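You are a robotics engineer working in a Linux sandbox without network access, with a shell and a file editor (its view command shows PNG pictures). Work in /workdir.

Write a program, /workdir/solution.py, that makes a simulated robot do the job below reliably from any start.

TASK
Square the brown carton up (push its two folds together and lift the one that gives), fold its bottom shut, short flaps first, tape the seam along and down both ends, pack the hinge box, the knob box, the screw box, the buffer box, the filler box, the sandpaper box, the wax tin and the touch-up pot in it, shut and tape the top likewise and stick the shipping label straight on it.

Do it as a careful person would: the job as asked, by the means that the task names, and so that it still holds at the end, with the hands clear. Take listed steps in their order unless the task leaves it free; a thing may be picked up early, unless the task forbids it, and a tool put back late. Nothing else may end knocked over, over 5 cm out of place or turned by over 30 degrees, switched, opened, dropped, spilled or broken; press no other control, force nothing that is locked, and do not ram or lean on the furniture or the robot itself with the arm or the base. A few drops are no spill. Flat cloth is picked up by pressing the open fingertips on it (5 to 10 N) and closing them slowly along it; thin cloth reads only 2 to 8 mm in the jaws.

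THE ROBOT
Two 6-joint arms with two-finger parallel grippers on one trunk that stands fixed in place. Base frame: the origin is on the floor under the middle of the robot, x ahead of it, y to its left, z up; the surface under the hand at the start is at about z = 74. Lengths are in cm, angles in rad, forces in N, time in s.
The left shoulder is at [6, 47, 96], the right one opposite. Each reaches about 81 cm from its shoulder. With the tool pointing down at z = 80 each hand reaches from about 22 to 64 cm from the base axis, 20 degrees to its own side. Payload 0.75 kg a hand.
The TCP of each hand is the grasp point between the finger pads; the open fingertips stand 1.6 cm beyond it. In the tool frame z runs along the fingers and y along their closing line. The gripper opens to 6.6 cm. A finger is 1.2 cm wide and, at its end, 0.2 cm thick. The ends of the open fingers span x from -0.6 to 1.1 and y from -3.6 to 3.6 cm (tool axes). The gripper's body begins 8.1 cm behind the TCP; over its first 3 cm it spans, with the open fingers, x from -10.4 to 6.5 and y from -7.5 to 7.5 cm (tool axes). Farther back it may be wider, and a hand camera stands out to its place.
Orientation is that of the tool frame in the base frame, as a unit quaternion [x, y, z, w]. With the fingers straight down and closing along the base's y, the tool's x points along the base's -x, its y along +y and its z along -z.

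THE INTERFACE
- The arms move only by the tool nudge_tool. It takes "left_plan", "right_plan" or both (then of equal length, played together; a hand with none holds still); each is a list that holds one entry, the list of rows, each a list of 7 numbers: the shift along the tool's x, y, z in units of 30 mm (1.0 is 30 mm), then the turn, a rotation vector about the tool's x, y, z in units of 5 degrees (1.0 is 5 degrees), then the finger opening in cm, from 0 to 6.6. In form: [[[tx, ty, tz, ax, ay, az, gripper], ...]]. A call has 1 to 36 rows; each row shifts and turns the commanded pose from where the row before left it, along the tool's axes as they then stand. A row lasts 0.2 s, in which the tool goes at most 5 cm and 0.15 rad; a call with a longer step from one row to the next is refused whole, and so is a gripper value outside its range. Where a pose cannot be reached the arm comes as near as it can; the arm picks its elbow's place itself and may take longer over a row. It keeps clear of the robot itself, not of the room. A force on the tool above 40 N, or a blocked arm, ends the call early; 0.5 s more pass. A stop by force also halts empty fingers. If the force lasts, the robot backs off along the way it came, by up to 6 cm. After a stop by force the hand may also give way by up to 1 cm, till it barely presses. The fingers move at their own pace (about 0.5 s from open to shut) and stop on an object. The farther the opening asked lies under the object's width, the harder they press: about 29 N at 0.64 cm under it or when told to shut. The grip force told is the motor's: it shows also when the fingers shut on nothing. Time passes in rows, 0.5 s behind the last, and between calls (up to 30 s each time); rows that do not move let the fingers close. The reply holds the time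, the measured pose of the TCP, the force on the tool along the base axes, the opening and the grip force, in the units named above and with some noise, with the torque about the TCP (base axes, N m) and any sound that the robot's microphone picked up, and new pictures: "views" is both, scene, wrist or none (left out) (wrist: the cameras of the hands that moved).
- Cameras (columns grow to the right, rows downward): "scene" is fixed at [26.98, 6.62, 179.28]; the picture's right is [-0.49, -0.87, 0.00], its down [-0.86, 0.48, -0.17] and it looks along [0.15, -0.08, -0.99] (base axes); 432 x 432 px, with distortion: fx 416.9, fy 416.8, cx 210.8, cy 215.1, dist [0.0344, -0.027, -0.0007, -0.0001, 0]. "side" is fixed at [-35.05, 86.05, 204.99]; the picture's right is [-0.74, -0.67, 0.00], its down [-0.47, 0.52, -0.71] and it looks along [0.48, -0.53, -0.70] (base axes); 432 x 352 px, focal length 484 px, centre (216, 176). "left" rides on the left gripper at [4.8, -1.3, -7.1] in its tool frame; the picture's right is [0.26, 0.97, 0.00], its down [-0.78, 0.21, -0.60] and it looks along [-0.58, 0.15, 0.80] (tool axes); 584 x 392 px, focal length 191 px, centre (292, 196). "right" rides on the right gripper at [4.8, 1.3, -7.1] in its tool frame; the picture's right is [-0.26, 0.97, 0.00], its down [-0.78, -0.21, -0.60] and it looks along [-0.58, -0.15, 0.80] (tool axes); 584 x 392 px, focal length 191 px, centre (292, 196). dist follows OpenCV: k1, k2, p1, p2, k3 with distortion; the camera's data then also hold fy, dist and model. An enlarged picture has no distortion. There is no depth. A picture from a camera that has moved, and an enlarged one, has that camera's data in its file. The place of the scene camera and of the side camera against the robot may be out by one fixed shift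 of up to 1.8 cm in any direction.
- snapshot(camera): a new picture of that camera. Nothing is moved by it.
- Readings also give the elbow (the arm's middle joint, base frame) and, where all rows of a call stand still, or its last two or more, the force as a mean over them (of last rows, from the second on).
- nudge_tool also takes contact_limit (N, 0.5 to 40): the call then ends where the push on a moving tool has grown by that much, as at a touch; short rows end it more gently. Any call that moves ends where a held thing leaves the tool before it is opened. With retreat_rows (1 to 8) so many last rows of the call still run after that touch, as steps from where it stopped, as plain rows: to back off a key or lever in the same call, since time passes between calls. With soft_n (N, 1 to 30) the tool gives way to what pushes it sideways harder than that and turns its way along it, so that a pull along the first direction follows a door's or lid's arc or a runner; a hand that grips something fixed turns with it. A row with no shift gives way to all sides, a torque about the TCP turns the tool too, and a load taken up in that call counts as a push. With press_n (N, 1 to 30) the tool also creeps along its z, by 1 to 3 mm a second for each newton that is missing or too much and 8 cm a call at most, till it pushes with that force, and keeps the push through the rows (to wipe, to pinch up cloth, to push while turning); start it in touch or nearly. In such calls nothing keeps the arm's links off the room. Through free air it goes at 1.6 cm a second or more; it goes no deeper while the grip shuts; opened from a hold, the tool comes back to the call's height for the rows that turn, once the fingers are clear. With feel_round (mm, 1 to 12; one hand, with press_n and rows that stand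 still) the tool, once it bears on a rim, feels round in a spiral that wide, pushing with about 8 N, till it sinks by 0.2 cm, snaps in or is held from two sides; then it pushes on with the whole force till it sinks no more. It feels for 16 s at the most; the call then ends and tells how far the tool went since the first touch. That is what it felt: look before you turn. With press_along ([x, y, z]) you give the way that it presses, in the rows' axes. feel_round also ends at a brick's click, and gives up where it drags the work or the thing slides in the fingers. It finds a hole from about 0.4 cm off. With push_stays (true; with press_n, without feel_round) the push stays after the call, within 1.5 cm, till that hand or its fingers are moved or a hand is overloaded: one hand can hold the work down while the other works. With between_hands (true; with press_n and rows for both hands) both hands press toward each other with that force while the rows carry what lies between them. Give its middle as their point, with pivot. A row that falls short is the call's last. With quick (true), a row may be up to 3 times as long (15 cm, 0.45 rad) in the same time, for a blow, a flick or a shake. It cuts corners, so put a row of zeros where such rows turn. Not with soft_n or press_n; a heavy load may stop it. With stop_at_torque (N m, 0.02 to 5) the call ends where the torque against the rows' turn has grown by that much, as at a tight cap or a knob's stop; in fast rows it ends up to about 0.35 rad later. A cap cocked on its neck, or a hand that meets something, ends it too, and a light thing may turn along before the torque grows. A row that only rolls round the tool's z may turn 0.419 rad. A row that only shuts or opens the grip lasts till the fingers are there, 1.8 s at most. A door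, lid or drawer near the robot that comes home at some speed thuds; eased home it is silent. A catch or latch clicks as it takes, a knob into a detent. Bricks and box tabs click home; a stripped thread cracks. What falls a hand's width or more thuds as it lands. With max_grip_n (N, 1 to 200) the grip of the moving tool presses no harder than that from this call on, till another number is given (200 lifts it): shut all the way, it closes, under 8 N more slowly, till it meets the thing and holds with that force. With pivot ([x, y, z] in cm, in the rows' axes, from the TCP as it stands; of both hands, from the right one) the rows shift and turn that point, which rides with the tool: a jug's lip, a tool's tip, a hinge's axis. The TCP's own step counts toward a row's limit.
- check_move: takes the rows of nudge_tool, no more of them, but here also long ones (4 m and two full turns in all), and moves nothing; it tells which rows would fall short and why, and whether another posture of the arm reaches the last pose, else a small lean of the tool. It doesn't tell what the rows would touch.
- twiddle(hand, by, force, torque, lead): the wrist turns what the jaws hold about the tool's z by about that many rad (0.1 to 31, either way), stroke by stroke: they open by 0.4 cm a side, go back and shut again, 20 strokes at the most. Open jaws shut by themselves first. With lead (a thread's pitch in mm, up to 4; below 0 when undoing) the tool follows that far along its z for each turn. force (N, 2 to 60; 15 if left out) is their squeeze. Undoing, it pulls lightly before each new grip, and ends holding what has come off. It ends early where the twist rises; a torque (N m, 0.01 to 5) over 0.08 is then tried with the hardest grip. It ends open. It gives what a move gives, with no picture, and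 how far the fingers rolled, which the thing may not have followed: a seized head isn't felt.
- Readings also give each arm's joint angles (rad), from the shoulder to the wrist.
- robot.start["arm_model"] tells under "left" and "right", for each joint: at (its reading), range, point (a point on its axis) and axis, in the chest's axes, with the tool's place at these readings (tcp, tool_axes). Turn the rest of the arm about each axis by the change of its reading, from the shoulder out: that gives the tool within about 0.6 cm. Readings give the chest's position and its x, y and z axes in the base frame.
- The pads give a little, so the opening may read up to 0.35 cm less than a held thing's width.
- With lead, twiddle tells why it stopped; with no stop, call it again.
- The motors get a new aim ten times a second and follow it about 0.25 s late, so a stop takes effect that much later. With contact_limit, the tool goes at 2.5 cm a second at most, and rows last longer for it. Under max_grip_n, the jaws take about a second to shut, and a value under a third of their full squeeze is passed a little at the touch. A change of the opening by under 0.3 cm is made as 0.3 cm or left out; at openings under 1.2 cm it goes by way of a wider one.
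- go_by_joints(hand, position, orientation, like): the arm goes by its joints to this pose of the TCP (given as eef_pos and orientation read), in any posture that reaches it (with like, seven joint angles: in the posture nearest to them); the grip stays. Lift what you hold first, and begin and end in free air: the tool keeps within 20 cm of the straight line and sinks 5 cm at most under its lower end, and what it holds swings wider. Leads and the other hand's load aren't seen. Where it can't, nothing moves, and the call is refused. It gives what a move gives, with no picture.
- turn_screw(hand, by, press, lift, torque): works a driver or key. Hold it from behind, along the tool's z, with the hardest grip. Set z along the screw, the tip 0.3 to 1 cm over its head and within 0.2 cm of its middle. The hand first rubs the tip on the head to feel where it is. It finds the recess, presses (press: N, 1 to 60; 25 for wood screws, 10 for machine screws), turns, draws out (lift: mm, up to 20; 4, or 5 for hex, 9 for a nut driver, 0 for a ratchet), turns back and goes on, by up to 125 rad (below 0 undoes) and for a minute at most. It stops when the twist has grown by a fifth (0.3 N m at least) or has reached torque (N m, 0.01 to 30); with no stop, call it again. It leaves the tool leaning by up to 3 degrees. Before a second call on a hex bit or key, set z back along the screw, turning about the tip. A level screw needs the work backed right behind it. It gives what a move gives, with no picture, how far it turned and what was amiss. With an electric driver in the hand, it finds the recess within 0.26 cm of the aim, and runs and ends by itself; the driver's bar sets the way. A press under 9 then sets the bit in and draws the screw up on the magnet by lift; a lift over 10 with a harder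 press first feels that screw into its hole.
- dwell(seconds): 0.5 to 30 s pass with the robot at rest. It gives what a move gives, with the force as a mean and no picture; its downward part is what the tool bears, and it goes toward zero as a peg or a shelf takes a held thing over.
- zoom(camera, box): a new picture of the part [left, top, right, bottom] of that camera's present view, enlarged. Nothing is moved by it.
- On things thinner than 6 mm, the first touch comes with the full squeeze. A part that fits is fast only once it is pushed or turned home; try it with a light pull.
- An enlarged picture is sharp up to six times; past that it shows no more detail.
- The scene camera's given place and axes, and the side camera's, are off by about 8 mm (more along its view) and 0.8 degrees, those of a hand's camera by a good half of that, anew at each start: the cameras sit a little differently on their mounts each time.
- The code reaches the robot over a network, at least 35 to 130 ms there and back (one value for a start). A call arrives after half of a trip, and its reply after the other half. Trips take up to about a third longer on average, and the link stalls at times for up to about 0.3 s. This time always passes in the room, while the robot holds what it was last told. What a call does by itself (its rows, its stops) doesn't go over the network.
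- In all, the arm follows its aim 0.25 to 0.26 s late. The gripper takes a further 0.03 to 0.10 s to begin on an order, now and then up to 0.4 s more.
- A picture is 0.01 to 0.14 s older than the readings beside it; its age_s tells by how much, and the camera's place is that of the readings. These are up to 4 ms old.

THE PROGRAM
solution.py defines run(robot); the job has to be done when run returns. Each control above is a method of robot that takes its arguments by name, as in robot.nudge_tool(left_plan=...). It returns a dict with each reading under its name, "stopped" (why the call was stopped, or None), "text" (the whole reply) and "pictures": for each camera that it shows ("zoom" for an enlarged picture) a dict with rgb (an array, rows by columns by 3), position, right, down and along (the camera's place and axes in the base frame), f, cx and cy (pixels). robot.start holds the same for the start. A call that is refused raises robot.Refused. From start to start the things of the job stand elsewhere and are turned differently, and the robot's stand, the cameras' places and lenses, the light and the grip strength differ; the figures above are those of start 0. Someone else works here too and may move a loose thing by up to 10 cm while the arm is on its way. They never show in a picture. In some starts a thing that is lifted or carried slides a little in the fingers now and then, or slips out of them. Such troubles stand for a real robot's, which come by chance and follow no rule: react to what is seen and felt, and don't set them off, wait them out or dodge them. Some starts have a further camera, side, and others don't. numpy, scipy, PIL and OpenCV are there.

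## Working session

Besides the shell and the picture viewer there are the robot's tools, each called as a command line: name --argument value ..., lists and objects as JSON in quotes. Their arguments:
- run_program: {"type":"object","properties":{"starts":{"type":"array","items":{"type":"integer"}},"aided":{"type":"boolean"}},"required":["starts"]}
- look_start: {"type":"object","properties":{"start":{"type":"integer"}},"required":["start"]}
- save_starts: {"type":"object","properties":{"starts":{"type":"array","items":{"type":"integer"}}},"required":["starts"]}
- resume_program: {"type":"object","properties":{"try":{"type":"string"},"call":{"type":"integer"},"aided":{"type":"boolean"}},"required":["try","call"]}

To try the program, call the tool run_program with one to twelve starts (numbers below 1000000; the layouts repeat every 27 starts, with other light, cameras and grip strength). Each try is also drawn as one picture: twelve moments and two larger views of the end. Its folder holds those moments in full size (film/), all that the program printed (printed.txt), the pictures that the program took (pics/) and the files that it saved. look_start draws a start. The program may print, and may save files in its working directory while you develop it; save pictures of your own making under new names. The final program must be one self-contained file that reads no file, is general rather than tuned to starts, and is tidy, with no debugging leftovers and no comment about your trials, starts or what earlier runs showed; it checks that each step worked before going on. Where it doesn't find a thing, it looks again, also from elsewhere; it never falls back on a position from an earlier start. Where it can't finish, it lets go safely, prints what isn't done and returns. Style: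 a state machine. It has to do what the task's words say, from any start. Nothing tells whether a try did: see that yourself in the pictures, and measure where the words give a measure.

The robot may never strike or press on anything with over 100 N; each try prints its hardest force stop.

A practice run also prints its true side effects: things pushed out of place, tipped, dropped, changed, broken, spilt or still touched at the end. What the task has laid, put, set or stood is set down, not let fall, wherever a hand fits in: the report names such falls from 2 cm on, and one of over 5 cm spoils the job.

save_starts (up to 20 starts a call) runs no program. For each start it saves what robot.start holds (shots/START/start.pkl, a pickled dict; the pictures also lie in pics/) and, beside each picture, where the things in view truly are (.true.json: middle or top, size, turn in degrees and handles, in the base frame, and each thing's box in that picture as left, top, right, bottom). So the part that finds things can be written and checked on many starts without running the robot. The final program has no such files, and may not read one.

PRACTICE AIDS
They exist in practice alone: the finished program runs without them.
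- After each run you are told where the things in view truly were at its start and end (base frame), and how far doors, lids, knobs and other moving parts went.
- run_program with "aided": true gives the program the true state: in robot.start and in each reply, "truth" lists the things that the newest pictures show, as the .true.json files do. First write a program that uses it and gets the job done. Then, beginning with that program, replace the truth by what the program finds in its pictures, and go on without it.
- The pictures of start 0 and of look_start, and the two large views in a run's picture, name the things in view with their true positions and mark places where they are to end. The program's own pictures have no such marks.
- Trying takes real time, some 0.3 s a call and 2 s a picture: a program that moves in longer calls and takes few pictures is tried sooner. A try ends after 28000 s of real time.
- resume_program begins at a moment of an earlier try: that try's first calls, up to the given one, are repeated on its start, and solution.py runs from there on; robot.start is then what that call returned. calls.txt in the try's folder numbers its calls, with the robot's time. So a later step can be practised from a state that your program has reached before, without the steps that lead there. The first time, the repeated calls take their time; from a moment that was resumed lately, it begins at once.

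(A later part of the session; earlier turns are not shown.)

run_program --starts '[1006,1015,1005,1014,1033,1032,2000,2001,2002,2011]' --aided true

```text
start 1006: the program ran to its end; ended at 504 s after 307 calls; force stops 0; side effects: kit gun is still touched; picture: runs/102_start1006/film.png
truly, at the start (base frame, cm): brown carton middle [42.2, 0.3, 74.2], turned -74.0 degrees; hinge box middle [41.8, 24.3, 75.8], turned -117.0 degrees; brown carton inside top [38.0, -0.9, 82.8], turned -74.0 degrees; knob box middle [33.5, 30.2, 76.0], turned -86.0 degrees; screw box middle [66.4, 22.1, 75.4], turned -13.0 degrees; buffer box middle [65.8, 11.8, 75.1], turned 99.0 degrees; filler box middle [61.5, 36.7, 75.1], turned -67.0 degrees; sandpaper box middle [33.3, 37.8, 75.2], turned 0.0 degrees; wax tin middle [55.0, 18.7, 75.3], turned 57.0 degrees; touch-up pot middle [53.1, 27.0, 76.0], turned 51.0 degrees; shipping label middle [72.2, -22.4, 81.5], turned -75.0 degrees; end rail middle [44.0, 47.5, 84.3], turned -90.0 degrees; middle rail middle [50.5, 47.5, 84.3], turned -90.0 degrees; end rail middle [57.0, 47.5, 84.3], turned -90.0 degrees; brown carton front bottom flap middle [33.2, -2.3, 74.2], turned to 0.0 degrees (shut 90.0, open 0.0); brown carton left bottom flap middle [32.6, 1.2, 74.9], turned to 0.0 degrees (shut 90.0, open 0.0)
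truly, at the end (base frame, cm): brown carton middle [32.5, -14.5, 87.6], turned -37.0 degrees; hinge box middle [41.8, 24.3, 75.8], turned -117.0 degrees; brown carton inside top [37.7, -7.6, 92.1], turned -37.0 degrees; knob box middle [33.5, 30.2, 76.0], turned -86.0 degrees; screw box middle [66.4, 22.1, 75.4], turned -13.0 degrees; buffer box middle [65.8, 11.8, 75.1], turned 99.0 degrees; filler box middle [61.5, 36.7, 75.1], turned -67.0 degrees; sandpaper box middle [33.3, 37.8, 75.2], turned 0.0 degrees; wax tin middle [55.0, 18.7, 75.3], turned 57.0 degrees; touch-up pot middle [53.1, 27.0, 76.0], turned 51.0 degrees; shipping label middle [72.2, -22.4, 81.5], turned -75.0 degrees; red tape gun middle [35.4, -5.0, 114.1], turned 1.0 degrees; brown carton left bottom flap middle [31.5, -3.1, 91.3], turned to 104.2 degrees (shut 90.0, open 0.0); brown carton back bottom flap middle [40.9, -4.6, 92.7], turned to 90.6 degrees (shut 90.0, open 0.0); brown carton left wall middle [28.3, -0.4, 87.6], turned to 87.7 degrees (shut 90.0, open 0.0); brown carton back wall middle [43.5, -1.1, 87.6], turned to 92.3 degrees (shut 90.0, open 0.0)
truly, parts that move: brown carton front bottom flap turns from 90 (shut) to 0 (open) degrees: 0 at the start, -1.4 to 90.3 on the way, 90.2 at the end; brown carton left bottom flap turns from 90 (shut) to 0 (open) degrees: 0 at the start, 0 to 172 on the way, 104.2 at the end; brown carton back bottom flap turns from 90 (shut) to 0 (open) degrees: 0 at the start, -2.5 to 90.7 on the way, 90.6 at the end; brown carton right bottom flap turns from 90 (shut) to 0 (open) degrees: -0 at the start, -0 to 172 on the way, 104.2 at the end; brown carton left wall turns from 90 (shut) to 0 (open) degrees: 2 at the start, 2 to 91.2 on the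 way, 87.7 at the end; brown carton back wall turns from 90 (shut) to 0 (open) degrees: 178 at the start, 45 to 178 on the way, 92.3 at the end; brown carton right wall turns from 90 (shut) to 0 (open) degrees: 2 at the start, 2 to 135 on the way, 87.7 at the end; brown carton back top flap turns from 90 (shut) to 0 (open) degrees: 0 at the start, 0 to 0 on the way, 0 at the end

start 1015: the program ran to its end; ended at 442 s after 244 calls; force stops 0; side effects: none; picture: runs/102_start1015/film.png
truly, at the start (base frame, cm): brown carton middle [41.0, 6.5, 74.2], turned -90.0 degrees; hinge box middle [37.0, 22.6, 75.8], turned 178.0 degrees; brown carton inside top [36.5, 6.5, 82.8], turned -90.0 degrees; knob box middle [37.1, 32.0, 76.0], turned 6.0 degrees; screw box middle [62.1, 19.1, 75.4], turned -79.0 degrees; buffer box middle [48.1, 25.7, 75.1], turned -146.0 degrees; filler box middle [59.9, 10.2, 75.1], turned 68.0 degrees; sandpaper box middle [44.3, 43.3, 75.2], turned -147.0 degrees; wax tin middle [61.0, 30.0, 75.3], turned -62.0 degrees; touch-up pot middle [58.3, 44.8, 76.0], turned 82.0 degrees; shipping label middle [65.5, -18.0, 81.5], turned -90.0 degrees; end rail middle [39.0, 52.5, 84.3], turned -90.0 degrees; middle rail middle [45.5, 52.5, 84.3], turned -90.0 degrees; brown carton back bottom flap middle [31.6, -10.5, 75.2], turned to 0.0 degrees (shut 90.0, open 0.0); brown carton front bottom flap middle [31.6, 6.5, 74.2], turned to 0.0 degrees (shut 90.0, open 0.0); brown carton left bottom flap middle [32.0, 10.0, 74.9], turned to 0.0 degrees (shut 90.0, open 0.0)
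truly, at the end (base frame, cm): brown carton middle [30.1, -15.0, 87.6], turned -38.0 degrees; hinge box middle [50.6, 36.1, 75.8], turned -13.0 degrees; brown carton inside top [35.4, -8.2, 92.1], turned -38.0 degrees; knob box middle [35.6, 37.6, 76.0], turned -18.0 degrees; screw box middle [62.1, 19.1, 75.4], turned -79.0 degrees; buffer box middle [48.1, 25.7, 75.1], turned -146.0 degrees; filler box middle [59.9, 10.2, 75.1], turned 68.0 degrees; sandpaper box middle [44.3, 43.3, 75.2], turned -147.0 degrees; wax tin middle [61.0, 30.0, 75.3], turned -62.0 degrees; touch-up pot middle [58.3, 44.8, 76.0], turned 82.0 degrees; shipping label middle [65.5, -18.0, 81.5], turned -90.0 degrees; brown carton left wall middle [26.1, -0.9, 87.6], turned to 87.6 degrees (shut 90.0, open 0.0); brown carton left bottom flap middle [29.2, -3.5, 91.0], turned to 108.0 degrees (shut 90.0, open 0.0); brown carton front bottom flap middle [32.8, -11.6, 92.7], turned to 90.5 degrees (shut 90.0, open 0.0); brown carton right bottom flap middle [42.2, -13.2, 90.9], turned to 108.5 degrees (shut 90.0, open 0.0); brown carton back bottom flap middle [38.6, -5.1, 92.7], turned to 90.7 degrees (shut 90.0, open 0.0)
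truly, parts that move: brown carton back bottom flap turns from 90 (shut) to 0 (open) degrees: 0 at the start, -2.5 to 90.7 on the way, 90.7 at the end; brown carton front bottom flap turns from 90 (shut) to 0 (open) degrees: 0 at the start, -1.4 to 90.7 on the way, 90.5 at the end; brown carton left bottom flap turns from 90 (shut) to 0 (open) degrees: 0 at the start, 0 to 172 on the way, 108 at the end; brown carton right bottom flap turns from 90 (shut) to 0 (open) degrees: -0 at the start, -0 to 172 on the way, 108.5 at the end; brown carton left wall turns from 90 (shut) to 0 (open) degrees: 2 at the start, 2 to 91 on the way, 87.6 at the end; brown carton back wall turns from 90 (shut) to 0 (open) degrees: 178 at the start, 45 to 178 on the way, 92.4 at the end; brown carton left top flap turns from 90 (shut) to 0 (open) degrees: 0 at the start, 0 to 0 on the way, -0 at the end; brown carton front top flap turns from 90 (shut) to 0 (open) degrees: 0 at the start, -0.4 to 0 on the way, -0.4 at the end

start 1005: the program ran to its end; ended at 450 s after 257 calls; force stops 0; side effects: kit gun is still touched; picture: runs/102_start1005/film.png
truly, at the start (base frame, cm): brown carton middle [46.0, 1.5, 74.2], turned -90.0 degrees; hinge box middle [34.3, 21.9, 75.8], turned -177.0 degrees; brown carton inside top [41.5, 1.5, 82.8], turned -90.0 degrees; knob box middle [33.3, 35.2, 76.0], turned 141.0 degrees; screw box middle [52.7, 19.1, 75.4], turned -60.0 degrees; buffer box middle [43.7, 30.4, 75.1], turned 155.0 degrees; filler box middle [63.8, 11.6, 75.1], turned -111.0 degrees; sandpaper box middle [53.5, 37.5, 75.2], turned 166.0 degrees; wax tin middle [42.2, 18.2, 75.3], turned 173.0 degrees; touch-up pot middle [68.2, 30.5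, 76.0], turned 52.0 degrees; shipping label middle [70.5, -23.0, 81.5], turned -90.0 degrees; brown carton back bottom flap middle [36.6, -15.5, 75.2], turned to 0.0 degrees (shut 90.0, open 0.0); brown carton front bottom flap middle [36.6, 1.5, 74.2], turned to 0.0 degrees (shut 90.0, open 0.0); brown carton back wall middle [46.0, -15.5, 75.2], turned to 178.0 degrees (shut 90.0, open 0.0); brown carton left bottom flap middle [37.0, 5.0, 74.9], turned to 0.0 degrees (shut 90.0, open 0.0); brown carton left wall middle [46.0, 5.0, 74.9], turned to 2.0 degrees (shut 90.0, open 0.0)
truly, at the end (base frame, cm): brown carton middle [32.4, -15.0, 87.6], turned -40.0 degrees; hinge box middle [58.8, 27.9, 75.8], turned 160.0 degrees; brown carton inside top [38.0, -8.4, 92.1], turned -40.0 degrees; knob box middle [33.3, 35.2, 76.0], turned 141.0 degrees; screw box middle [52.7, 19.1, 75.4], turned -60.0 degrees; buffer box middle [43.7, 30.4, 75.1], turned 155.0 degrees; filler box middle [63.8, 11.6, 75.1], turned -111.0 degrees; sandpaper box middle [53.5, 37.5, 75.2], turned 166.0 degrees; wax tin middle [49.9, 26.9, 75.3], turned 148.0 degrees; touch-up pot middle [68.2, 30.5, 76.0], turned 52.0 degrees; shipping label middle [70.5, -23.0, 81.5], turned -90.0 degrees; red tape gun middle [34.2, -5.3, 114.1], turned -47.0 degrees; brown carton left bottom flap middle [32.1, -3.5, 91.2], turned to 104.6 degrees (shut 90.0, open 0.0); brown carton back bottom flap middle [41.3, -5.5, 92.7], turned to 90.6 degrees (shut 90.0, open 0.0); brown carton left wall middle [29.0, -0.7, 87.6], turned to 87.9 degrees (shut 90.0, open 0.0); brown carton back wall middle [44.1, -2.2, 87.6], turned to 92.1 degrees (shut 90.0, open 0.0)
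truly, parts that move: brown carton back bottom flap turns from 90 (shut) to 0 (open) degrees: 0 at the start, -2.6 to 90.7 on the way, 90.6 at the end; brown carton front bottom flap turns from 90 (shut) to 0 (open) degrees: 0 at the start, -1.4 to 90.5 on the way, 90.4 at the end; brown carton back wall turns from 90 (shut) to 0 (open) degrees: 178 at the start, 45 to 178 on the way, 92.1 at the end; brown carton left bottom flap turns from 90 (shut) to 0 (open) degrees: 0 at the start, 0 to 172 on the way, 104.6 at the end; brown carton left wall turns from 90 (shut) to 0 (open) degrees: 2 at the start, 2 to 91.8 on the way, 87.9 at the end; brown carton right wall turns from 90 (shut) to 0 (open) degrees: 2 at the start, 2 to 135 on the way, 88.4 at the end; brown carton back top flap turns from 90 (shut) to 0 (open) degrees: 0 at the start, 0 to 0 on the way, 0 at the end; brown carton left top flap turns from 90 (shut) to 0 (open) degrees: 0 at the start, 0 to 0 on the way, 0 at the end

start 1014: the program ran to its end; ended at 410 s after 224 calls; force stops 0; side effects: none; picture: runs/102_start1014/film.png
truly, at the start (base frame, cm): brown carton middle [46.0, 1.5, 74.2], turned -90.0 degrees; hinge box middle [32.9, 19.0, 75.8], turned 73.0 degrees; brown carton inside top [41.5, 1.5, 82.8], turned -90.0 degrees; knob box middle [32.4, 32.3, 76.0], turned 118.0 degrees; screw box middle [66.3, 12.0, 75.4], turned 46.0 degrees; buffer box middle [46.3, 35.9, 75.1], turned 18.0 degrees; filler box middle [53.5, 21.5, 75.1], turned -87.0 degrees; sandpaper box middle [54.4, 37.0, 75.2], turned 88.0 degrees; wax tin middle [44.5, 26.7, 75.3], turned -158.0 degrees; touch-up pot middle [65.8, 36.7, 76.0], turned 157.0 degrees; shipping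 label middle [70.5, -23.0, 81.5], turned -90.0 degrees; brown carton left bottom flap middle [37.0, 5.0, 74.9], turned to 0.0 degrees (shut 90.0, open 0.0); end rail middle [44.0, 47.5, 84.3], turned -90.0 degrees; pin hinge middle [35.5, 44.7, 76.0], turned -90.0 degrees; brown carton left wall middle [46.0, 5.0, 74.9], turned to 2.0 degrees (shut 90.0, open 0.0); brown carton front bottom flap middle [36.6, 1.5, 74.2], turned to 0.0 degrees (shut 90.0, open 0.0)
truly, at the end (base frame, cm): brown carton middle [32.2, -14.6, 87.6], turned -40.0 degrees; hinge box middle [60.8, 28.4, 75.8], turned -19.0 degrees; brown carton inside top [37.7, -7.9, 92.1], turned -40.0 degrees; knob box middle [32.4, 32.3, 76.0], turned 118.0 degrees; screw box middle [66.3, 12.0, 75.4], turned 46.0 degrees; buffer box middle [46.3, 35.9, 75.1], turned 18.0 degrees; filler box middle [53.5, 21.5, 75.1], turned -87.0 degrees; sandpaper box middle [54.4, 37.0, 75.2], turned 88.0 degrees; wax tin middle [44.5, 26.7, 75.3], turned -158.0 degrees; touch-up pot middle [65.8, 36.7, 76.0], turned 157.0 degrees; shipping label middle [70.5, -23.0, 81.5], turned -90.0 degrees; brown carton left bottom flap middle [31.7, -3.1, 91.2], turned to 104.7 degrees (shut 90.0, open 0.0); brown carton left wall middle [28.6, -0.3, 87.6], turned to 87.7 degrees (shut 90.0, open 0.0); brown carton front bottom flap middle [34.9, -11.3, 92.7], turned to 90.3 degrees (shut 90.0, open 0.0); brown carton back bottom flap middle [41.0, -5.0, 92.7], turned to 90.6 degrees (shut 90.0, open 0.0); brown carton left top flap middle [28.6, -0.3, 78.7], turned to -0.0 degrees (shut 90.0, open 0.0)
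truly, parts that move: brown carton left bottom flap turns from 90 (shut) to 0 (open) degrees: 0 at the start, 0 to 172 on the way, 104.7 at the end; brown carton left wall turns from 90 (shut) to 0 (open) degrees: 2 at the start, 2 to 90.4 on the way, 87.7 at the end; brown carton front bottom flap turns from 90 (shut) to 0 (open) degrees: 0 at the start, -0.4 to 90.5 on the way, 90.3 at the end; brown carton back bottom flap turns from 90 (shut) to 0 (open) degrees: 0 at the start, -2.5 to 90.8 on the way, 90.6 at the end; brown carton right bottom flap turns from 90 (shut) to 0 (open) degrees: -0 at the start, -0 to 172 on the way, 105.6 at the end; brown carton back wall turns from 90 (shut) to 0 (open) degrees: 178 at the start, 45 to 178 on the way, 92.3 at the end; brown carton right wall turns from 90 (shut) to 0 (open) degrees: 2 at the start, 2 to 135 on the way, 87.7 at the end; brown carton right top flap turns from 90 (shut) to 0 (open) degrees: -0 at the start, -0 to -0 on the way, -0 at the end

start 1033: the program ran to its end; ended at 425 s after 247 calls; force stops 0; side effects: none; picture: runs/102_start1033/film.png
truly, at the start (base frame, cm): brown carton middle [42.2, 0.3, 74.2], turned -74.0 degrees; hinge box middle [41.7, 24.3, 75.8], turned -117.0 degrees; brown carton inside top [38.0, -0.9, 82.8], turned -74.0 degrees; knob box middle [33.5, 30.2, 76.0], turned -86.0 degrees; screw box middle [66.4, 22.1, 75.4], turned -13.0 degrees; buffer box middle [65.8, 11.8, 75.1], turned 99.0 degrees; filler box middle [61.5, 36.7, 75.1], turned -67.0 degrees; sandpaper box middle [33.3, 37.8, 75.2], turned 0.0 degrees; wax tin middle [55.0, 18.7, 75.3], turned 58.0 degrees; touch-up pot middle [53.1, 27.0, 76.0], turned 51.0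 degrees; shipping label middle [72.3, -22.3, 81.5], turned -75.0 degrees; brown carton left bottom flap middle [32.6, 1.2, 74.9], turned to 0.0 degrees (shut 90.0, open 0.0); brown carton front bottom flap middle [33.2, -2.3, 74.2], turned to 0.0 degrees (shut 90.0, open 0.0); brown carton left wall middle [41.3, 3.7, 74.9], turned to 2.0 degrees (shut 90.0, open 0.0); end rail middle [44.0, 47.5, 84.3], turned -90.0 degrees; middle rail middle [50.5, 47.5, 84.3], turned -90.0 degrees
truly, at the end (base frame, cm): brown carton middle [33.3, -14.9, 87.6], turned -37.0 degrees; hinge box middle [41.7, 24.3, 75.8], turned -117.0 degrees; brown carton inside top [38.5, -8.0, 92.1], turned -37.0 degrees; knob box middle [33.5, 30.2, 76.0], turned -86.0 degrees; screw box middle [66.4, 22.1, 75.4], turned -13.0 degrees; buffer box middle [65.8, 11.8, 75.1], turned 99.0 degrees; filler box middle [61.5, 36.7, 75.1], turned -67.0 degrees; sandpaper box middle [33.3, 37.8, 75.2], turned 0.0 degrees; wax tin middle [55.0, 18.7, 75.3], turned 58.0 degrees; touch-up pot middle [53.1, 27.0, 76.0], turned 51.0 degrees; shipping label middle [72.3, -22.3, 81.5], turned -75.0 degrees; brown carton left bottom flap middle [32.3, -3.4, 91.2], turned to 104.9 degrees (shut 90.0, open 0.0); brown carton left wall middle [29.1, -0.8, 87.6], turned to 87.7 degrees (shut 90.0, open 0.0); brown carton front bottom flap middle [35.9, -11.4, 92.7], turned to 90.1 degrees (shut 90.0, open 0.0); brown carton back bottom flap middle [41.7, -4.9, 92.7], turned to 90.6 degrees (shut 90.0, open 0.0); brown carton left top flap middle [29.1, -0.8, 78.7], turned to -0.0 degrees (shut 90.0, open 0.0)
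truly, parts that move: brown carton left bottom flap turns from 90 (shut) to 0 (open) degrees: 0 at the start, 0 to 172 on the way, 104.9 at the end; brown carton front bottom flap turns from 90 (shut) to 0 (open) degrees: 0 at the start, -1.3 to 90.4 on the way, 90.1 at the end; brown carton left wall turns from 90 (shut) to 0 (open) degrees: 2 at the start, 2 to 90.4 on the way, 87.7 at the end; brown carton back bottom flap turns from 90 (shut) to 0 (open) degrees: 0 at the start, -2.5 to 90.7 on the way, 90.6 at the end; brown carton right bottom flap turns from 90 (shut) to 0 (open) degrees: -0 at the start, -0 to 172 on the way, 105.3 at the end; brown carton back wall turns from 90 (shut) to 0 (open) degrees: 178 at the start, 47.3 to 178 on the way, 92.3 at the end; brown carton right wall turns from 90 (shut) to 0 (open) degrees: 2 at the start, 2 to 132.7 on the way, 87.7 at the end; brown carton right top flap turns from 90 (shut) to 0 (open) degrees: -0 at the start, -0 to -0 on the way, -0 at the end

start 1032: the program ran to its end; ended at 421 s after 236 calls; force stops 0; side effects: none; picture: runs/102_start1032/film.png
truly, at the start (base frame, cm): brown carton middle [46.0, 1.5, 74.2], turned -90.0 degrees; hinge box middle [34.3, 21.9, 75.8], turned -177.0 degrees; brown carton inside top [41.5, 1.5, 82.8], turned -90.0 degrees; knob box middle [33.3, 35.2, 76.0], turned 141.0 degrees; screw box middle [52.7, 19.1, 75.4], turned -60.0 degrees; buffer box middle [43.7, 30.4, 75.1], turned 155.0 degrees; filler box middle [63.8, 11.6, 75.1], turned -111.0 degrees; sandpaper box middle [53.5, 37.5, 75.2], turned 166.0 degrees; wax tin middle [42.2, 18.2, 75.3], turned 173.0 degrees; touch-up pot middle [68.2, 30.5, 76.0], turned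 52.0 degrees; shipping label middle [70.5, -23.0, 81.5], turned -90.0 degrees; end rail middle [44.0, 47.5, 84.3], turned -90.0 degrees; middle rail middle [50.5, 47.5, 84.3], turned -90.0 degrees; end rail middle [57.0, 47.5, 84.3], turned -90.0 degrees; pin hinge middle [35.5, 44.7, 76.0], turned -90.0 degrees; brown carton front bottom flap middle [36.6, 1.5, 74.2], turned to 0.0 degrees (shut 90.0, open 0.0)
truly, at the end (base frame, cm): brown carton middle [33.2, -15.2, 87.6], turned -39.0 degrees; hinge box middle [63.6, 23.5, 75.8], turned 157.0 degrees; brown carton inside top [38.7, -8.4, 92.1], turned -39.0 degrees; knob box middle [33.3, 35.2, 76.0], turned 141.0 degrees; screw box middle [52.7, 19.1, 75.4], turned -60.0 degrees; buffer box middle [43.7, 30.4, 75.1], turned 155.0 degrees; filler box middle [63.8, 11.6, 75.1], turned -111.0 degrees; sandpaper box middle [53.5, 37.5, 75.2], turned 166.0 degrees; wax tin middle [55.7, 28.3, 75.3], turned 32.0 degrees; touch-up pot middle [68.2, 30.5, 76.0], turned 52.0 degrees; shipping label middle [70.5, -23.0, 81.5], turned -90.0 degrees; brown carton left bottom flap middle [32.6, -3.8, 91.2], turned to 104.5 degrees (shut 90.0, open 0.0); brown carton left wall middle [29.4, -1.0, 87.6], turned to 87.7 degrees (shut 90.0, open 0.0); brown carton front bottom flap middle [35.9, -11.8, 92.7], turned to 90.2 degrees (shut 90.0, open 0.0); brown carton back bottom flap middle [41.9, -5.4, 92.7], turned to 90.6 degrees (shut 90.0, open 0.0); brown carton left top flap middle [29.4, -1.0, 78.7], turned to -0.0 degrees (shut 90.0, open 0.0)
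truly, parts that move: brown carton front bottom flap turns from 90 (shut) to 0 (open) degrees: 0 at the start, -1.4 to 90.3 on the way, 90.2 at the end; brown carton back bottom flap turns from 90 (shut) to 0 (open) degrees: 0 at the start, -2.5 to 90.6 on the way, 90.6 at the end; brown carton right bottom flap turns from 90 (shut) to 0 (open) degrees: -0 at the start, -0 to 172 on the way, 104.5 at the end; brown carton left bottom flap turns from 90 (shut) to 0 (open) degrees: 0 at the start, 0 to 172 on the way, 104.5 at the end; brown carton back wall turns from 90 (shut) to 0 (open) degrees: 178 at the start, 45 to 178 on the way, 92.3 at the end; brown carton right wall turns from 90 (shut) to 0 (open) degrees: 2 at the start, 2 to 135 on the way, 87.7 at the end; brown carton right top flap turns from 90 (shut) to 0 (open) degrees: -0 at the start, -0 to -0 on the way, -0 at the end; brown carton back top flap turns from 90 (shut) to 0 (open) degrees: 0 at the start, 0 to 0 on the way, 0 at the end

start 2000: the program ran to its end; ended at 449 s after 253 calls; force stops 0; side effects: kit gun is still touched; picture: runs/102_start2000/film.png
truly, at the start (base frame, cm): brown carton middle [41.0, -3.5, 74.2], turned -90.0 degrees; hinge box middle [37.1, 13.9, 75.8], turned -92.0 degrees; brown carton inside top [36.5, -3.5, 82.8], turned -90.0 degrees; knob box middle [27.5, 25.7, 76.0], turned 158.0 degrees; screw box middle [65.2, 21.4, 75.4], turned -83.0 degrees; buffer box middle [35.7, 29.5, 75.1], turned -169.0 degrees; filler box middle [52.3, 16.1, 75.1], turned -78.0 degrees; sandpaper box middle [47.8, 30.5, 75.2], turned -45.0 degrees; wax tin middle [61.5, -5.5, 75.3], turned -15.0 degrees; touch-up pot middle [36.5, 22.1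, 76.0], turned -11.0 degrees; shipping label middle [65.5, -28.0, 81.5], turned -90.0 degrees; brown carton left bottom flap middle [32.0, 0.0, 74.9], turned to 0.0 degrees (shut 90.0, open 0.0); brown carton front bottom flap middle [31.6, -3.5, 74.2], turned to 0.0 degrees (shut 90.0, open 0.0); brown carton left wall middle [41.0, 0.0, 74.9], turned to 2.0 degrees (shut 90.0, open 0.0); brown carton back bottom flap middle [31.6, -20.5, 75.2], turned to 0.0 degrees (shut 90.0, open 0.0); brown carton back wall middle [41.0, -20.5, 75.2], turned to 178.0 degrees (shut 90.0, open 0.0)
truly, at the end (base frame, cm): brown carton middle [29.4, -14.8, 87.6], turned -38.0 degrees; hinge box middle [64.2, 43.8, 75.8], turned 178.0 degrees; brown carton inside top [34.8, -8.0, 92.1], turned -38.0 degrees; knob box middle [56.2, 24.4, 76.0], turned 66.0 degrees; screw box middle [65.2, 21.4, 75.4], turned -83.0 degrees; buffer box middle [35.7, 29.5, 75.1], turned -169.0 degrees; filler box middle [52.3, 16.1, 75.1], turned -78.0 degrees; sandpaper box middle [47.8, 30.5, 75.2], turned -45.0 degrees; wax tin middle [61.5, -5.5, 75.3], turned -15.0 degrees; touch-up pot middle [56.8, 33.2, 76.0], turned -86.0 degrees; shipping label middle [65.5, -28.0, 81.5], turned -90.0 degrees; red tape gun middle [31.6, -4.7, 113.8], turned -25.0 degrees; brown carton left bottom flap middle [28.6, -3.4, 91.2], turned to 104.4 degrees (shut 90.0, open 0.0); brown carton back bottom flap middle [38.0, -5.0, 92.7], turned to 90.6 degrees (shut 90.0, open 0.0); brown carton left wall middle [25.5, -0.7, 87.6], turned to 87.7 degrees (shut 90.0, open 0.0); brown carton back wall middle [40.7, -1.6, 87.6], turned to 92.3 degrees (shut 90.0, open 0.0)
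truly, parts that move: brown carton left bottom flap turns from 90 (shut) to 0 (open) degrees: 0 at the start, 0 to 172 on the way, 104.4 at the end; brown carton front bottom flap turns from 90 (shut) to 0 (open) degrees: 0 at the start, -1.4 to 90.2 on the way, 90.1 at the end; brown carton left wall turns from 90 (shut) to 0 (open) degrees: 2 at the start, 2 to 91 on the way, 87.7 at the end; brown carton back bottom flap turns from 90 (shut) to 0 (open) degrees: 0 at the start, -2.6 to 90.7 on the way, 90.6 at the end; brown carton back wall turns from 90 (shut) to 0 (open) degrees: 178 at the start, 45 to 178 on the way, 92.3 at the end; brown carton right bottom flap turns from 90 (shut) to 0 (open) degrees: -0 at the start, -0 to 172 on the way, 104.5 at the end; brown carton right wall turns from 90 (shut) to 0 (open) degrees: 2 at the start, 2 to 135 on the way, 87.7 at the end; brown carton right top flap turns from 90 (shut) to 0 (open) degrees: -0 at the start, -0 to -0 on the way, -0 at the end

start 2001: the program ran to its end; ended at 390 s after 236 calls; force stops 0; side effects: none; picture: runs/102_start2001/film.png
truly, at the start (base frame, cm): brown carton middle [36.4, -2.0, 74.2], turned -87.0 degrees; hinge box middle [32.6, 17.6, 75.8], turned -41.0 degrees; brown carton inside top [31.9, -2.3, 82.8], turned -87.0 degrees; knob box middle [35.3, 30.6, 76.0], turned 110.0 degrees; screw box middle [41.1, 20.0, 75.4], turned 84.0 degrees; buffer box middle [48.2, 21.7, 75.1], turned -13.0 degrees; filler box middle [61.9, 7.4, 75.1], turned -67.0 degrees; sandpaper box middle [45.5, 33.6, 75.2], turned 173.0 degrees; wax tin middle [61.7, -6.9, 75.3], turned 124.0 degrees; touch-up pot middle [60.0, 35.8, 76.0], turned -13.0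 degrees; shipping label middle [68.3, -30.4, 81.5], turned -102.0 degrees; middle rail middle [45.5, 42.5, 84.3], turned -90.0 degrees; end rail middle [39.0, 42.5, 84.3], turned -90.0 degrees; end rail middle [52.0, 42.5, 84.3], turned -90.0 degrees; brown carton back wall middle [37.4, -19.0, 75.2], turned to 178.0 degrees (shut 90.0, open 0.0); brown carton back bottom flap middle [28.0, -19.5, 75.2], turned to 0.0 degrees (shut 90.0, open 0.0)
truly, at the end (base frame, cm): brown carton middle [30.4, -14.9, 87.6], turned -38.0 degrees; hinge box middle [56.7, 27.7, 75.8], turned -21.0 degrees; brown carton inside top [35.7, -8.0, 92.1], turned -38.0 degrees; screw box middle [41.1, 20.0, 75.4], turned 84.0 degrees; filler box middle [61.9, 7.4, 75.1], turned -67.0 degrees; sandpaper box middle [45.5, 33.6, 75.2], turned 173.0 degrees; wax tin middle [61.7, -6.9, 75.3], turned 124.0 degrees; touch-up pot middle [60.0, 35.8, 76.0], turned -13.0 degrees; shipping label middle [68.3, -30.4, 81.5], turned -102.0 degrees; brown carton left bottom flap middle [29.5, -3.4, 91.2], turned to 104.4 degrees (shut 90.0, open 0.0); brown carton left wall middle [26.3, -0.8, 87.6], turned to 87.7 degrees (shut 90.0, open 0.0); brown carton front bottom flap middle [33.1, -11.4, 92.7], turned to 90.0 degrees (shut 90.0, open 0.0); brown carton back bottom flap middle [38.9, -4.9, 92.7], turned to 90.6 degrees (shut 90.0, open 0.0); brown carton left top flap middle [26.3, -0.8, 78.7], turned to -0.0 degrees (shut 90.0, open 0.0); brown carton right bottom flap middle [42.4, -13.0, 91.2], turned to 104.5 degrees (shut 90.0, open 0.0); brown carton back wall middle [41.5, -1.5, 87.6], turned to 92.3 degrees (shut 90.0, open 0.0)
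truly, parts that move: brown carton back wall turns from 90 (shut) to 0 (open) degrees: 178 at the start, 45 to 178 on the way, 92.3 at the end; brown carton back bottom flap turns from 90 (shut) to 0 (open) degrees: 0 at the start, -2.5 to 90.6 on the way, 90.6 at the end; brown carton right bottom flap turns from 90 (shut) to 0 (open) degrees: -0 at the start, -0 to 172 on the way, 104.5 at the end; brown carton right wall turns from 90 (shut) to 0 (open) degrees: 2 at the start, 2 to 135 on the way, 87.7 at the end; brown carton left wall turns from 90 (shut) to 0 (open) degrees: 2 at the start, 2 to 90.6 on the way, 87.7 at the end; brown carton right top flap turns from 90 (shut) to 0 (open) degrees: -0 at the start, -0 to -0 on the way, -0 at the end; brown carton back top flap turns from 90 (shut) to 0 (open) degrees: 0 at the start, 0 to 0 on the way, 0 at the end; brown carton left top flap turns from 90 (shut) to 0 (open) degrees: 0 at the start, 0 to 0 on the way, -0 at the end

start 2002: the program ran to its end; ended at 418 s after 232 calls; force stops 0; side effects: none; picture: runs/102_start2002/film.png
truly, at the start (base frame, cm): brown carton middle [35.8, -15.6, 74.2], turned -90.0 degrees; hinge box middle [34.7, 16.6, 75.8], turned 121.0 degrees; brown carton inside top [31.3, -15.6, 82.8], turned -90.0 degrees; knob box middle [33.5, 3.8, 76.0], turned -55.0 degrees; screw box middle [57.4, -5.9, 75.4], turned -35.0 degrees; buffer box middle [39.5, 24.6, 75.1], turned -2.0 degrees; filler box middle [57.6, -20.7, 75.1], turned 93.0 degrees; sandpaper box middle [48.0, 22.0, 75.2], turned 88.0 degrees; wax tin middle [46.1, 8.0, 75.3], turned -178.0 degrees; touch-up pot middle [54.6, 13.8, 76.0], turned -64.0 degrees; shipping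 label middle [70.9, -40.3, 81.5], turned -99.0 degrees; end rail middle [39.0, 32.5, 84.3], turned -90.0 degrees; brown carton left wall middle [35.8, -12.1, 74.9], turned to 2.0 degrees (shut 90.0, open 0.0); brown carton back wall middle [35.8, -32.6, 75.2], turned to 178.0 degrees (shut 90.0, open 0.0); brown carton front top flap middle [45.1, -15.6, 74.2], turned to 0.0 degrees (shut 90.0, open 0.0); brown carton left top flap middle [44.8, -12.1, 74.9], turned to 0.0 degrees (shut 90.0, open 0.0)
truly, at the end (base frame, cm): brown carton middle [30.0, -15.4, 87.6], turned -38.0 degrees; hinge box middle [60.3, 42.9, 75.8], turned 176.0 degrees; brown carton inside top [35.3, -8.6, 92.1], turned -38.0 degrees; knob box middle [57.4, 21.9, 76.0], turned 65.0 degrees; screw box middle [57.4, -5.9, 75.4], turned -35.0 degrees; buffer box middle [39.5, 24.6, 75.1], turned -2.0 degrees; filler box middle [57.6, -20.7, 75.1], turned 93.0 degrees; sandpaper box middle [48.0, 22.0, 75.2], turned 88.0 degrees; wax tin middle [46.1, 8.0, 75.3], turned -178.0 degrees; touch-up pot middle [54.6, 13.8, 76.0], turned -64.0 degrees; shipping label middle [70.9, -40.3, 81.5], turned -99.0 degrees; brown carton front bottom flap middle [32.6, -12.0, 92.7], turned to 90.3 degrees (shut 90.0, open 0.0); brown carton left bottom flap middle [29.2, -4.0, 91.1], turned to 105.8 degrees (shut 90.0, open 0.0); brown carton left wall middle [26.0, -1.3, 87.6], turned to 87.6 degrees (shut 90.0, open 0.0); brown carton back bottom flap middle [38.5, -5.6, 92.7], turned to 90.7 degrees (shut 90.0, open 0.0); brown carton right bottom flap middle [42.0, -13.6, 91.1], turned to 106.9 degrees (shut 90.0, open 0.0)
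truly, parts that move: brown carton left wall turns from 90 (shut) to 0 (open) degrees: 2 at the start, 2 to 90.9 on the way, 87.6 at the end; brown carton back wall turns from 90 (shut) to 0 (open) degrees: 178 at the start, 45 to 178 on the way, 92.4 at the end; brown carton front top flap turns from 90 (shut) to 0 (open) degrees: 0 at the start, 0 to 0 on the way, 0 at the end; brown carton left top flap turns from 90 (shut) to 0 (open) degrees: 0 at the start, 0 to 0 on the way, -0 at the end; brown carton left bottom flap turns from 90 (shut) to 0 (open) degrees: 0 at the start, 0 to 172 on the way, 105.8 at the end; brown carton front bottom flap turns from 90 (shut) to 0 (open) degrees: 0 at the start, -1.3 to 90.7 on the way, 90.3 at the end; brown carton right wall turns from 90 (shut) to 0 (open) degrees: 2 at the start, 2 to 135 on the way, 87.6 at the end; brown carton back top flap turns from 90 (shut) to 0 (open) degrees: 0 at the start, 0 to 0 on the way, 0 at the end

start 2011: the program ran to its end; ended at 445 s after 250 calls; force stops 0; side effects: none; picture: runs/102_start2011/film.png
truly, at the start (base frame, cm): brown carton middle [41.0, -13.5, 74.2], turned -90.0 degrees; hinge box middle [31.5, 6.5, 75.8], turned -87.0 degrees; brown carton inside top [36.5, -13.5, 82.8], turned -90.0 degrees; knob box middle [45.9, 24.0, 76.0], turned -177.0 degrees; screw box middle [40.0, 6.5, 75.4], turned -92.0 degrees; buffer box middle [40.4, 14.0, 75.1], turned 61.0 degrees; filler box middle [64.7, 18.9, 75.1], turned -102.0 degrees; sandpaper box middle [56.9, 17.6, 75.2], turned 156.0 degrees; wax tin middle [57.8, -1.7, 75.3], turned -89.0 degrees; touch-up pot middle [57.1, 8.9, 76.0], turned -59.0 degrees; shipping label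 middle [65.5, -38.0, 81.5], turned -90.0 degrees; brown carton left bottom flap middle [32.0, -10.0, 74.9], turned to 0.0 degrees (shut 90.0, open 0.0); brown carton front bottom flap middle [31.6, -13.5, 74.2], turned to 0.0 degrees (shut 90.0, open 0.0); brown carton back bottom flap middle [31.6, -30.5, 75.2], turned to 0.0 degrees (shut 90.0, open 0.0); brown carton left wall middle [41.0, -10.0, 74.9], turned to 2.0 degrees (shut 90.0, open 0.0); end rail middle [39.0, 32.5, 84.3], turned -90.0 degrees
truly, at the end (base frame, cm): brown carton middle [32.0, -15.5, 87.6], turned -35.0 degrees; hinge box middle [63.1, 33.1, 75.8], turned 167.0 degrees; brown carton inside top [37.0, -8.4, 92.1], turned -35.0 degrees; knob box middle [45.9, 24.0, 76.0], turned -177.0 degrees; screw box middle [59.9, 42.1, 75.4], turned 175.0 degrees; buffer box middle [40.4, 14.0, 75.1], turned 61.0 degrees; filler box middle [64.7, 18.9, 75.1], turned -102.0 degrees; sandpaper box middle [56.9, 17.6, 75.2], turned 156.0 degrees; wax tin middle [57.8, -1.7, 75.3], turned -89.0 degrees; touch-up pot middle [57.1, 8.9, 76.0], turned -59.0 degrees; shipping label middle [65.5, -38.0, 81.5], turned -90.0 degrees; red tape gun middle [45.4, -56.7, 76.9], turned -2.0 degrees; end rail middle [39.0, 32.5, 84.3], turned -90.0 degrees; middle rail middle [45.5, 32.5, 84.3], turned -90.0 degrees; pin hinge middle [30.5, 37.3, 76.0], turned -90.0 degrees; pin hinge middle [30.5, 29.7, 76.0], turned -90.0 degrees
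truly, parts that move: brown carton left bottom flap turns from 90 (shut) to 0 (open) degrees: 0 at the start, 0 to 172 on the way, 105.2 at the end; brown carton front bottom flap turns from 90 (shut) to 0 (open) degrees: 0 at the start, -1.3 to 90.7 on the way, 90.2 at the end; brown carton back bottom flap turns from 90 (shut) to 0 (open) degrees: 0 at the start, -2.6 to 90.7 on the way, 90.6 at the end; brown carton left wall turns from 90 (shut) to 0 (open) degrees: 2 at the start, 2 to 93.4 on the way, 87.7 at the end; brown carton right bottom flap turns from 90 (shut) to 0 (open) degrees: -0 at the start, -0 to 172 on the way, 105.3 at the end; brown carton right wall turns from 90 (shut) to 0 (open) degrees: 2 at the start, 2 to 135 on the way, 87.7 at the end; brown carton back top flap turns from 90 (shut) to 0 (open) degrees: 0 at the start, 0 to 0 on the way, 0 at the end; brown carton right top flap turns from 90 (shut) to 0 (open) degrees: -0 at the start, -0 to -0 on the way, -0 at the end
```

```bash
cd /workdir; cat src/[a-e]_*.py > solution.py; python -m py_compile solution.py && wc solution.py; grep -h "TROUBLE\|END\|SHIFTED\|CLIMB\|^STATE tape" runs/102_start*/log.txt | cut -c1-160 | head -80
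```

```text
  2640  15485 125939 solution.py
TROUBLE stand 88 left hand out of reach, approached as far as the arm can: row 4 (row 4: the arm would meet the robot's body; short by 0.6 cm and 0.0 rad) [2244
STATE tape 160 t 332
  CLIMB 0 offsets [-0.11 -0.15 0.36 2.22 -1.59 -2.39]
END return_gun 257 t 450 ['turning the carton over', 'packing', 'shutting the top', 'taping the top', 'labelling']
STATE tape 104 t 222
TROUBLE tape 131 the tape does not stick to the end wall [2327]
STATE tape 159 t 312
TROUBLE tape 186 the tape does not stick to the end wall [2327]
STATE tape 212 t 400
  CLIMB 0 offsets [-1.67 0.12 0.09 3.05 2.44 3.48]
END return_gun 307 t 504 ['taping the bottom', 'turning the carton over', 'packing', 'shutting the top', 'taping the top', 'labelling']
STATE tape 122 t 268
  CLIMB 0 offsets [0.31 0.07 -0.11 -0.57 -1.04 -0.34]
END turn_over 224 t 409 ['turning the carton over', 'packing', 'shutting the top', 'taping the top', 'labelling']
TROUBLE clear 14 stopped in row 4 (left hand): the held thing left the tool; the commanded pose is now the measured one [1992, 2010]
STATE tape 139 t 306
  CLIMB 0 offsets [0.17 0.2 -0.35 -0.2 -0.02 -0.53]
END turn_over 244 t 442 ['turning the carton over', 'packing', 'shutting the top', 'taping the top', 'labelling']
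STATE tape 134 t 283
  CLIMB 0 offsets [-0.13 -0.08 0.25 2.28 -1.6 -2.59]
END turn_over 236 t 420 ['turning the carton over', 'packing', 'shutting the top', 'taping the top', 'labelling']
STATE tape 131 t 283
  CLIMB 0 offsets [-1.84 0.22 0.09 3.01 2.58 3.12]
END turn_over 247 t 425 ['turning the carton over', 'packing', 'shutting the top', 'taping the top', 'labelling']
STATE tape 164 t 336
  SHIFTED
  CLIMB 0 offsets [1.08 0.41 -0.15 -3.82 -0.13 3.8 ]
  CLIMB 2 offsets [1.08 0.41 -0.15 -3.82 -0.13 3.8 ]
END return_gun 253 t 449 ['turning the carton over', 'packing', 'shutting the top', 'taping the top', 'labelling']
STATE tape 123 t 243
  SHIFTED
  CLIMB 0 offsets [-0.74 0.33 -0.32 0.27 2.78 1.46]
  CLIMB 3 offsets [-0.74 0.33 -0.32 0.27 2.78 1.46]
END turn_over 236 t 390 ['turning the carton over', 'packing', 'shutting the top', 'taping the top', 'labelling']
STATE tape 132 t 280
  SHIFTED
  CLIMB 0 offsets [0.94 0.06 -0.14 -1.38 -0.34 0.87]
  CLIMB 2 offsets [0.94 0.06 -0.14 -1.38 -0.34 0.87]
END turn_over 232 t 417 ['turning the carton over', 'packing', 'shutting the top', 'taping the top', 'labelling']
STATE tape 141 t 297
  SHIFTED
  CLIMB 0 offsets [0.8 0.39 -0.25 -2.2 0.49 1.13]
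  CLIMB 3 offsets [0.8 0.39 -0.25 -2.2 0.49 1.13]
END check_seam 250 t 444 ['turning the carton over', 'packing', 'shutting the top', 'taping the top', 'labelling']
```

```bash
cd /workdir; diff solution_run100.py solution.py
```

```text
1357,1360c1357,1360
< def gun_at(top, point, lean, skew=0):
<     """The gun with its roller at this point of the carton's top frame, its handle leaning toward +y.
<     At the far end it is skewed toward the arm."""
<     R = ry(-skew * ramp(lean, 16, 45)) @ rx(-lean) @ np.c_[-EZ, -EY, -EX]
---
> def gun_at(top, point, lean, skew):
>     """The gun with its roller at this point of the carton's top frame, its handle leaning toward +y
>     and skewed toward the arm."""
>     R = ry(-skew) @ rx(-lean) @ np.c_[-EZ, -EY, -EX]
1364a1365
>     """The skew that suits the arm best at the far end."""
1802c1803
<         self.lengths, self.silent, self.misses, self.broken, self.down = 0, 2, 0, False, 0.0
---
>         self.lengths, self.silent, self.misses, self.snags, self.broken, self.down = 0, 2, 0, 0, False, 0.0
1806c1807,1812
<         return gun_at(self.top, point + self.aside * EX + self.trim, lean, self.skew) @ self.hanging
---
>         """The tool's pose for the roller at this point, skewed so far that the elbow stays bent."""
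>         for skew in np.arange(self.skew * ramp(lean, 16, 45), 19):
>             pose = gun_at(self.top, point + self.aside * EX + self.trim, lean, skew) @ self.hanging
>             if postures(RIGHT, pose)[0][0][2] - max(self.arm.offsets[2], 0) > 47:
>                 break
>         return pose
1836c1842
<             if not cm or self.firm_up(stretch) < 0.45 or self.heard["rip"]:
---
>             if not cm or self.snagged(stretch, cm) or self.firm_up(stretch) < 0.45 or self.heard["rip"]:
1849a1856,1859
>     def snagged(self, stretch, cm):
>         """Whether the roller has stayed behind at the near edge, as the torque on the hand tells."""
>         return stretch is SEAM and 0 < cm < 8 and self.arm.torque @ self.top.R[:, 0] < -0.45
> 
1884c1894,1898
<             if not self.press(stretch, cm) and self.silent > 2:
---
>             self.press(stretch, cm)
>             if self.snagged(stretch, cm):
>                 self.climb_again(cm)
>                 continue
>             if self.silent > 2:
1895c1909
<     def climb(self):
---
>     def climb(self, cm=0):
1899c1913
<                       (SEAM.first + (1.2 + rise) * EZ, SEAM.leans[0]))
---
>                       (SEAM.first + vec(0, cm, 1.2 + rise), SEAM.leans[0]))
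1902a1917,1924
>     def climb_again(self, cm):
>         """Takes the carton to stand a little farther on, as the roller has missed its edge."""
>         self.snags += 1
>         if self.snags > 3:
>             raise Trouble("the roller does not get over the edge")
>         self.top, self.trim, self.silent = self.top @ Pose(0.8 * EY), np.maximum(self.trim, (-2.2, -2.2, 0.8)), 0
>         self.climb(cm)
> 
2302c2324
<         self.travel(RIGHT, gun.tool(vec(0, -16.5, 0), -20))
---
>         self.travel(RIGHT, gun.tool(vec(0, -16.5, 0), -17))
2304c2326
<             gun.lead(((0, -16.5, 0), -20))
---
>             gun.lead(((0, -16.5, 0), -17))
2600c2622
< MOST_VISITS = {"survey": 2, "clear": 12, "pack": 40, "assess": 16, "recover": 14, "give_up": 3}
---
> MOST_VISITS = {"survey": 2, "clear": 12, "fetch_gun": 14, "tape": 12, "pack": 40, "assess": 16, "recover": 14, "give_up": 3}
```

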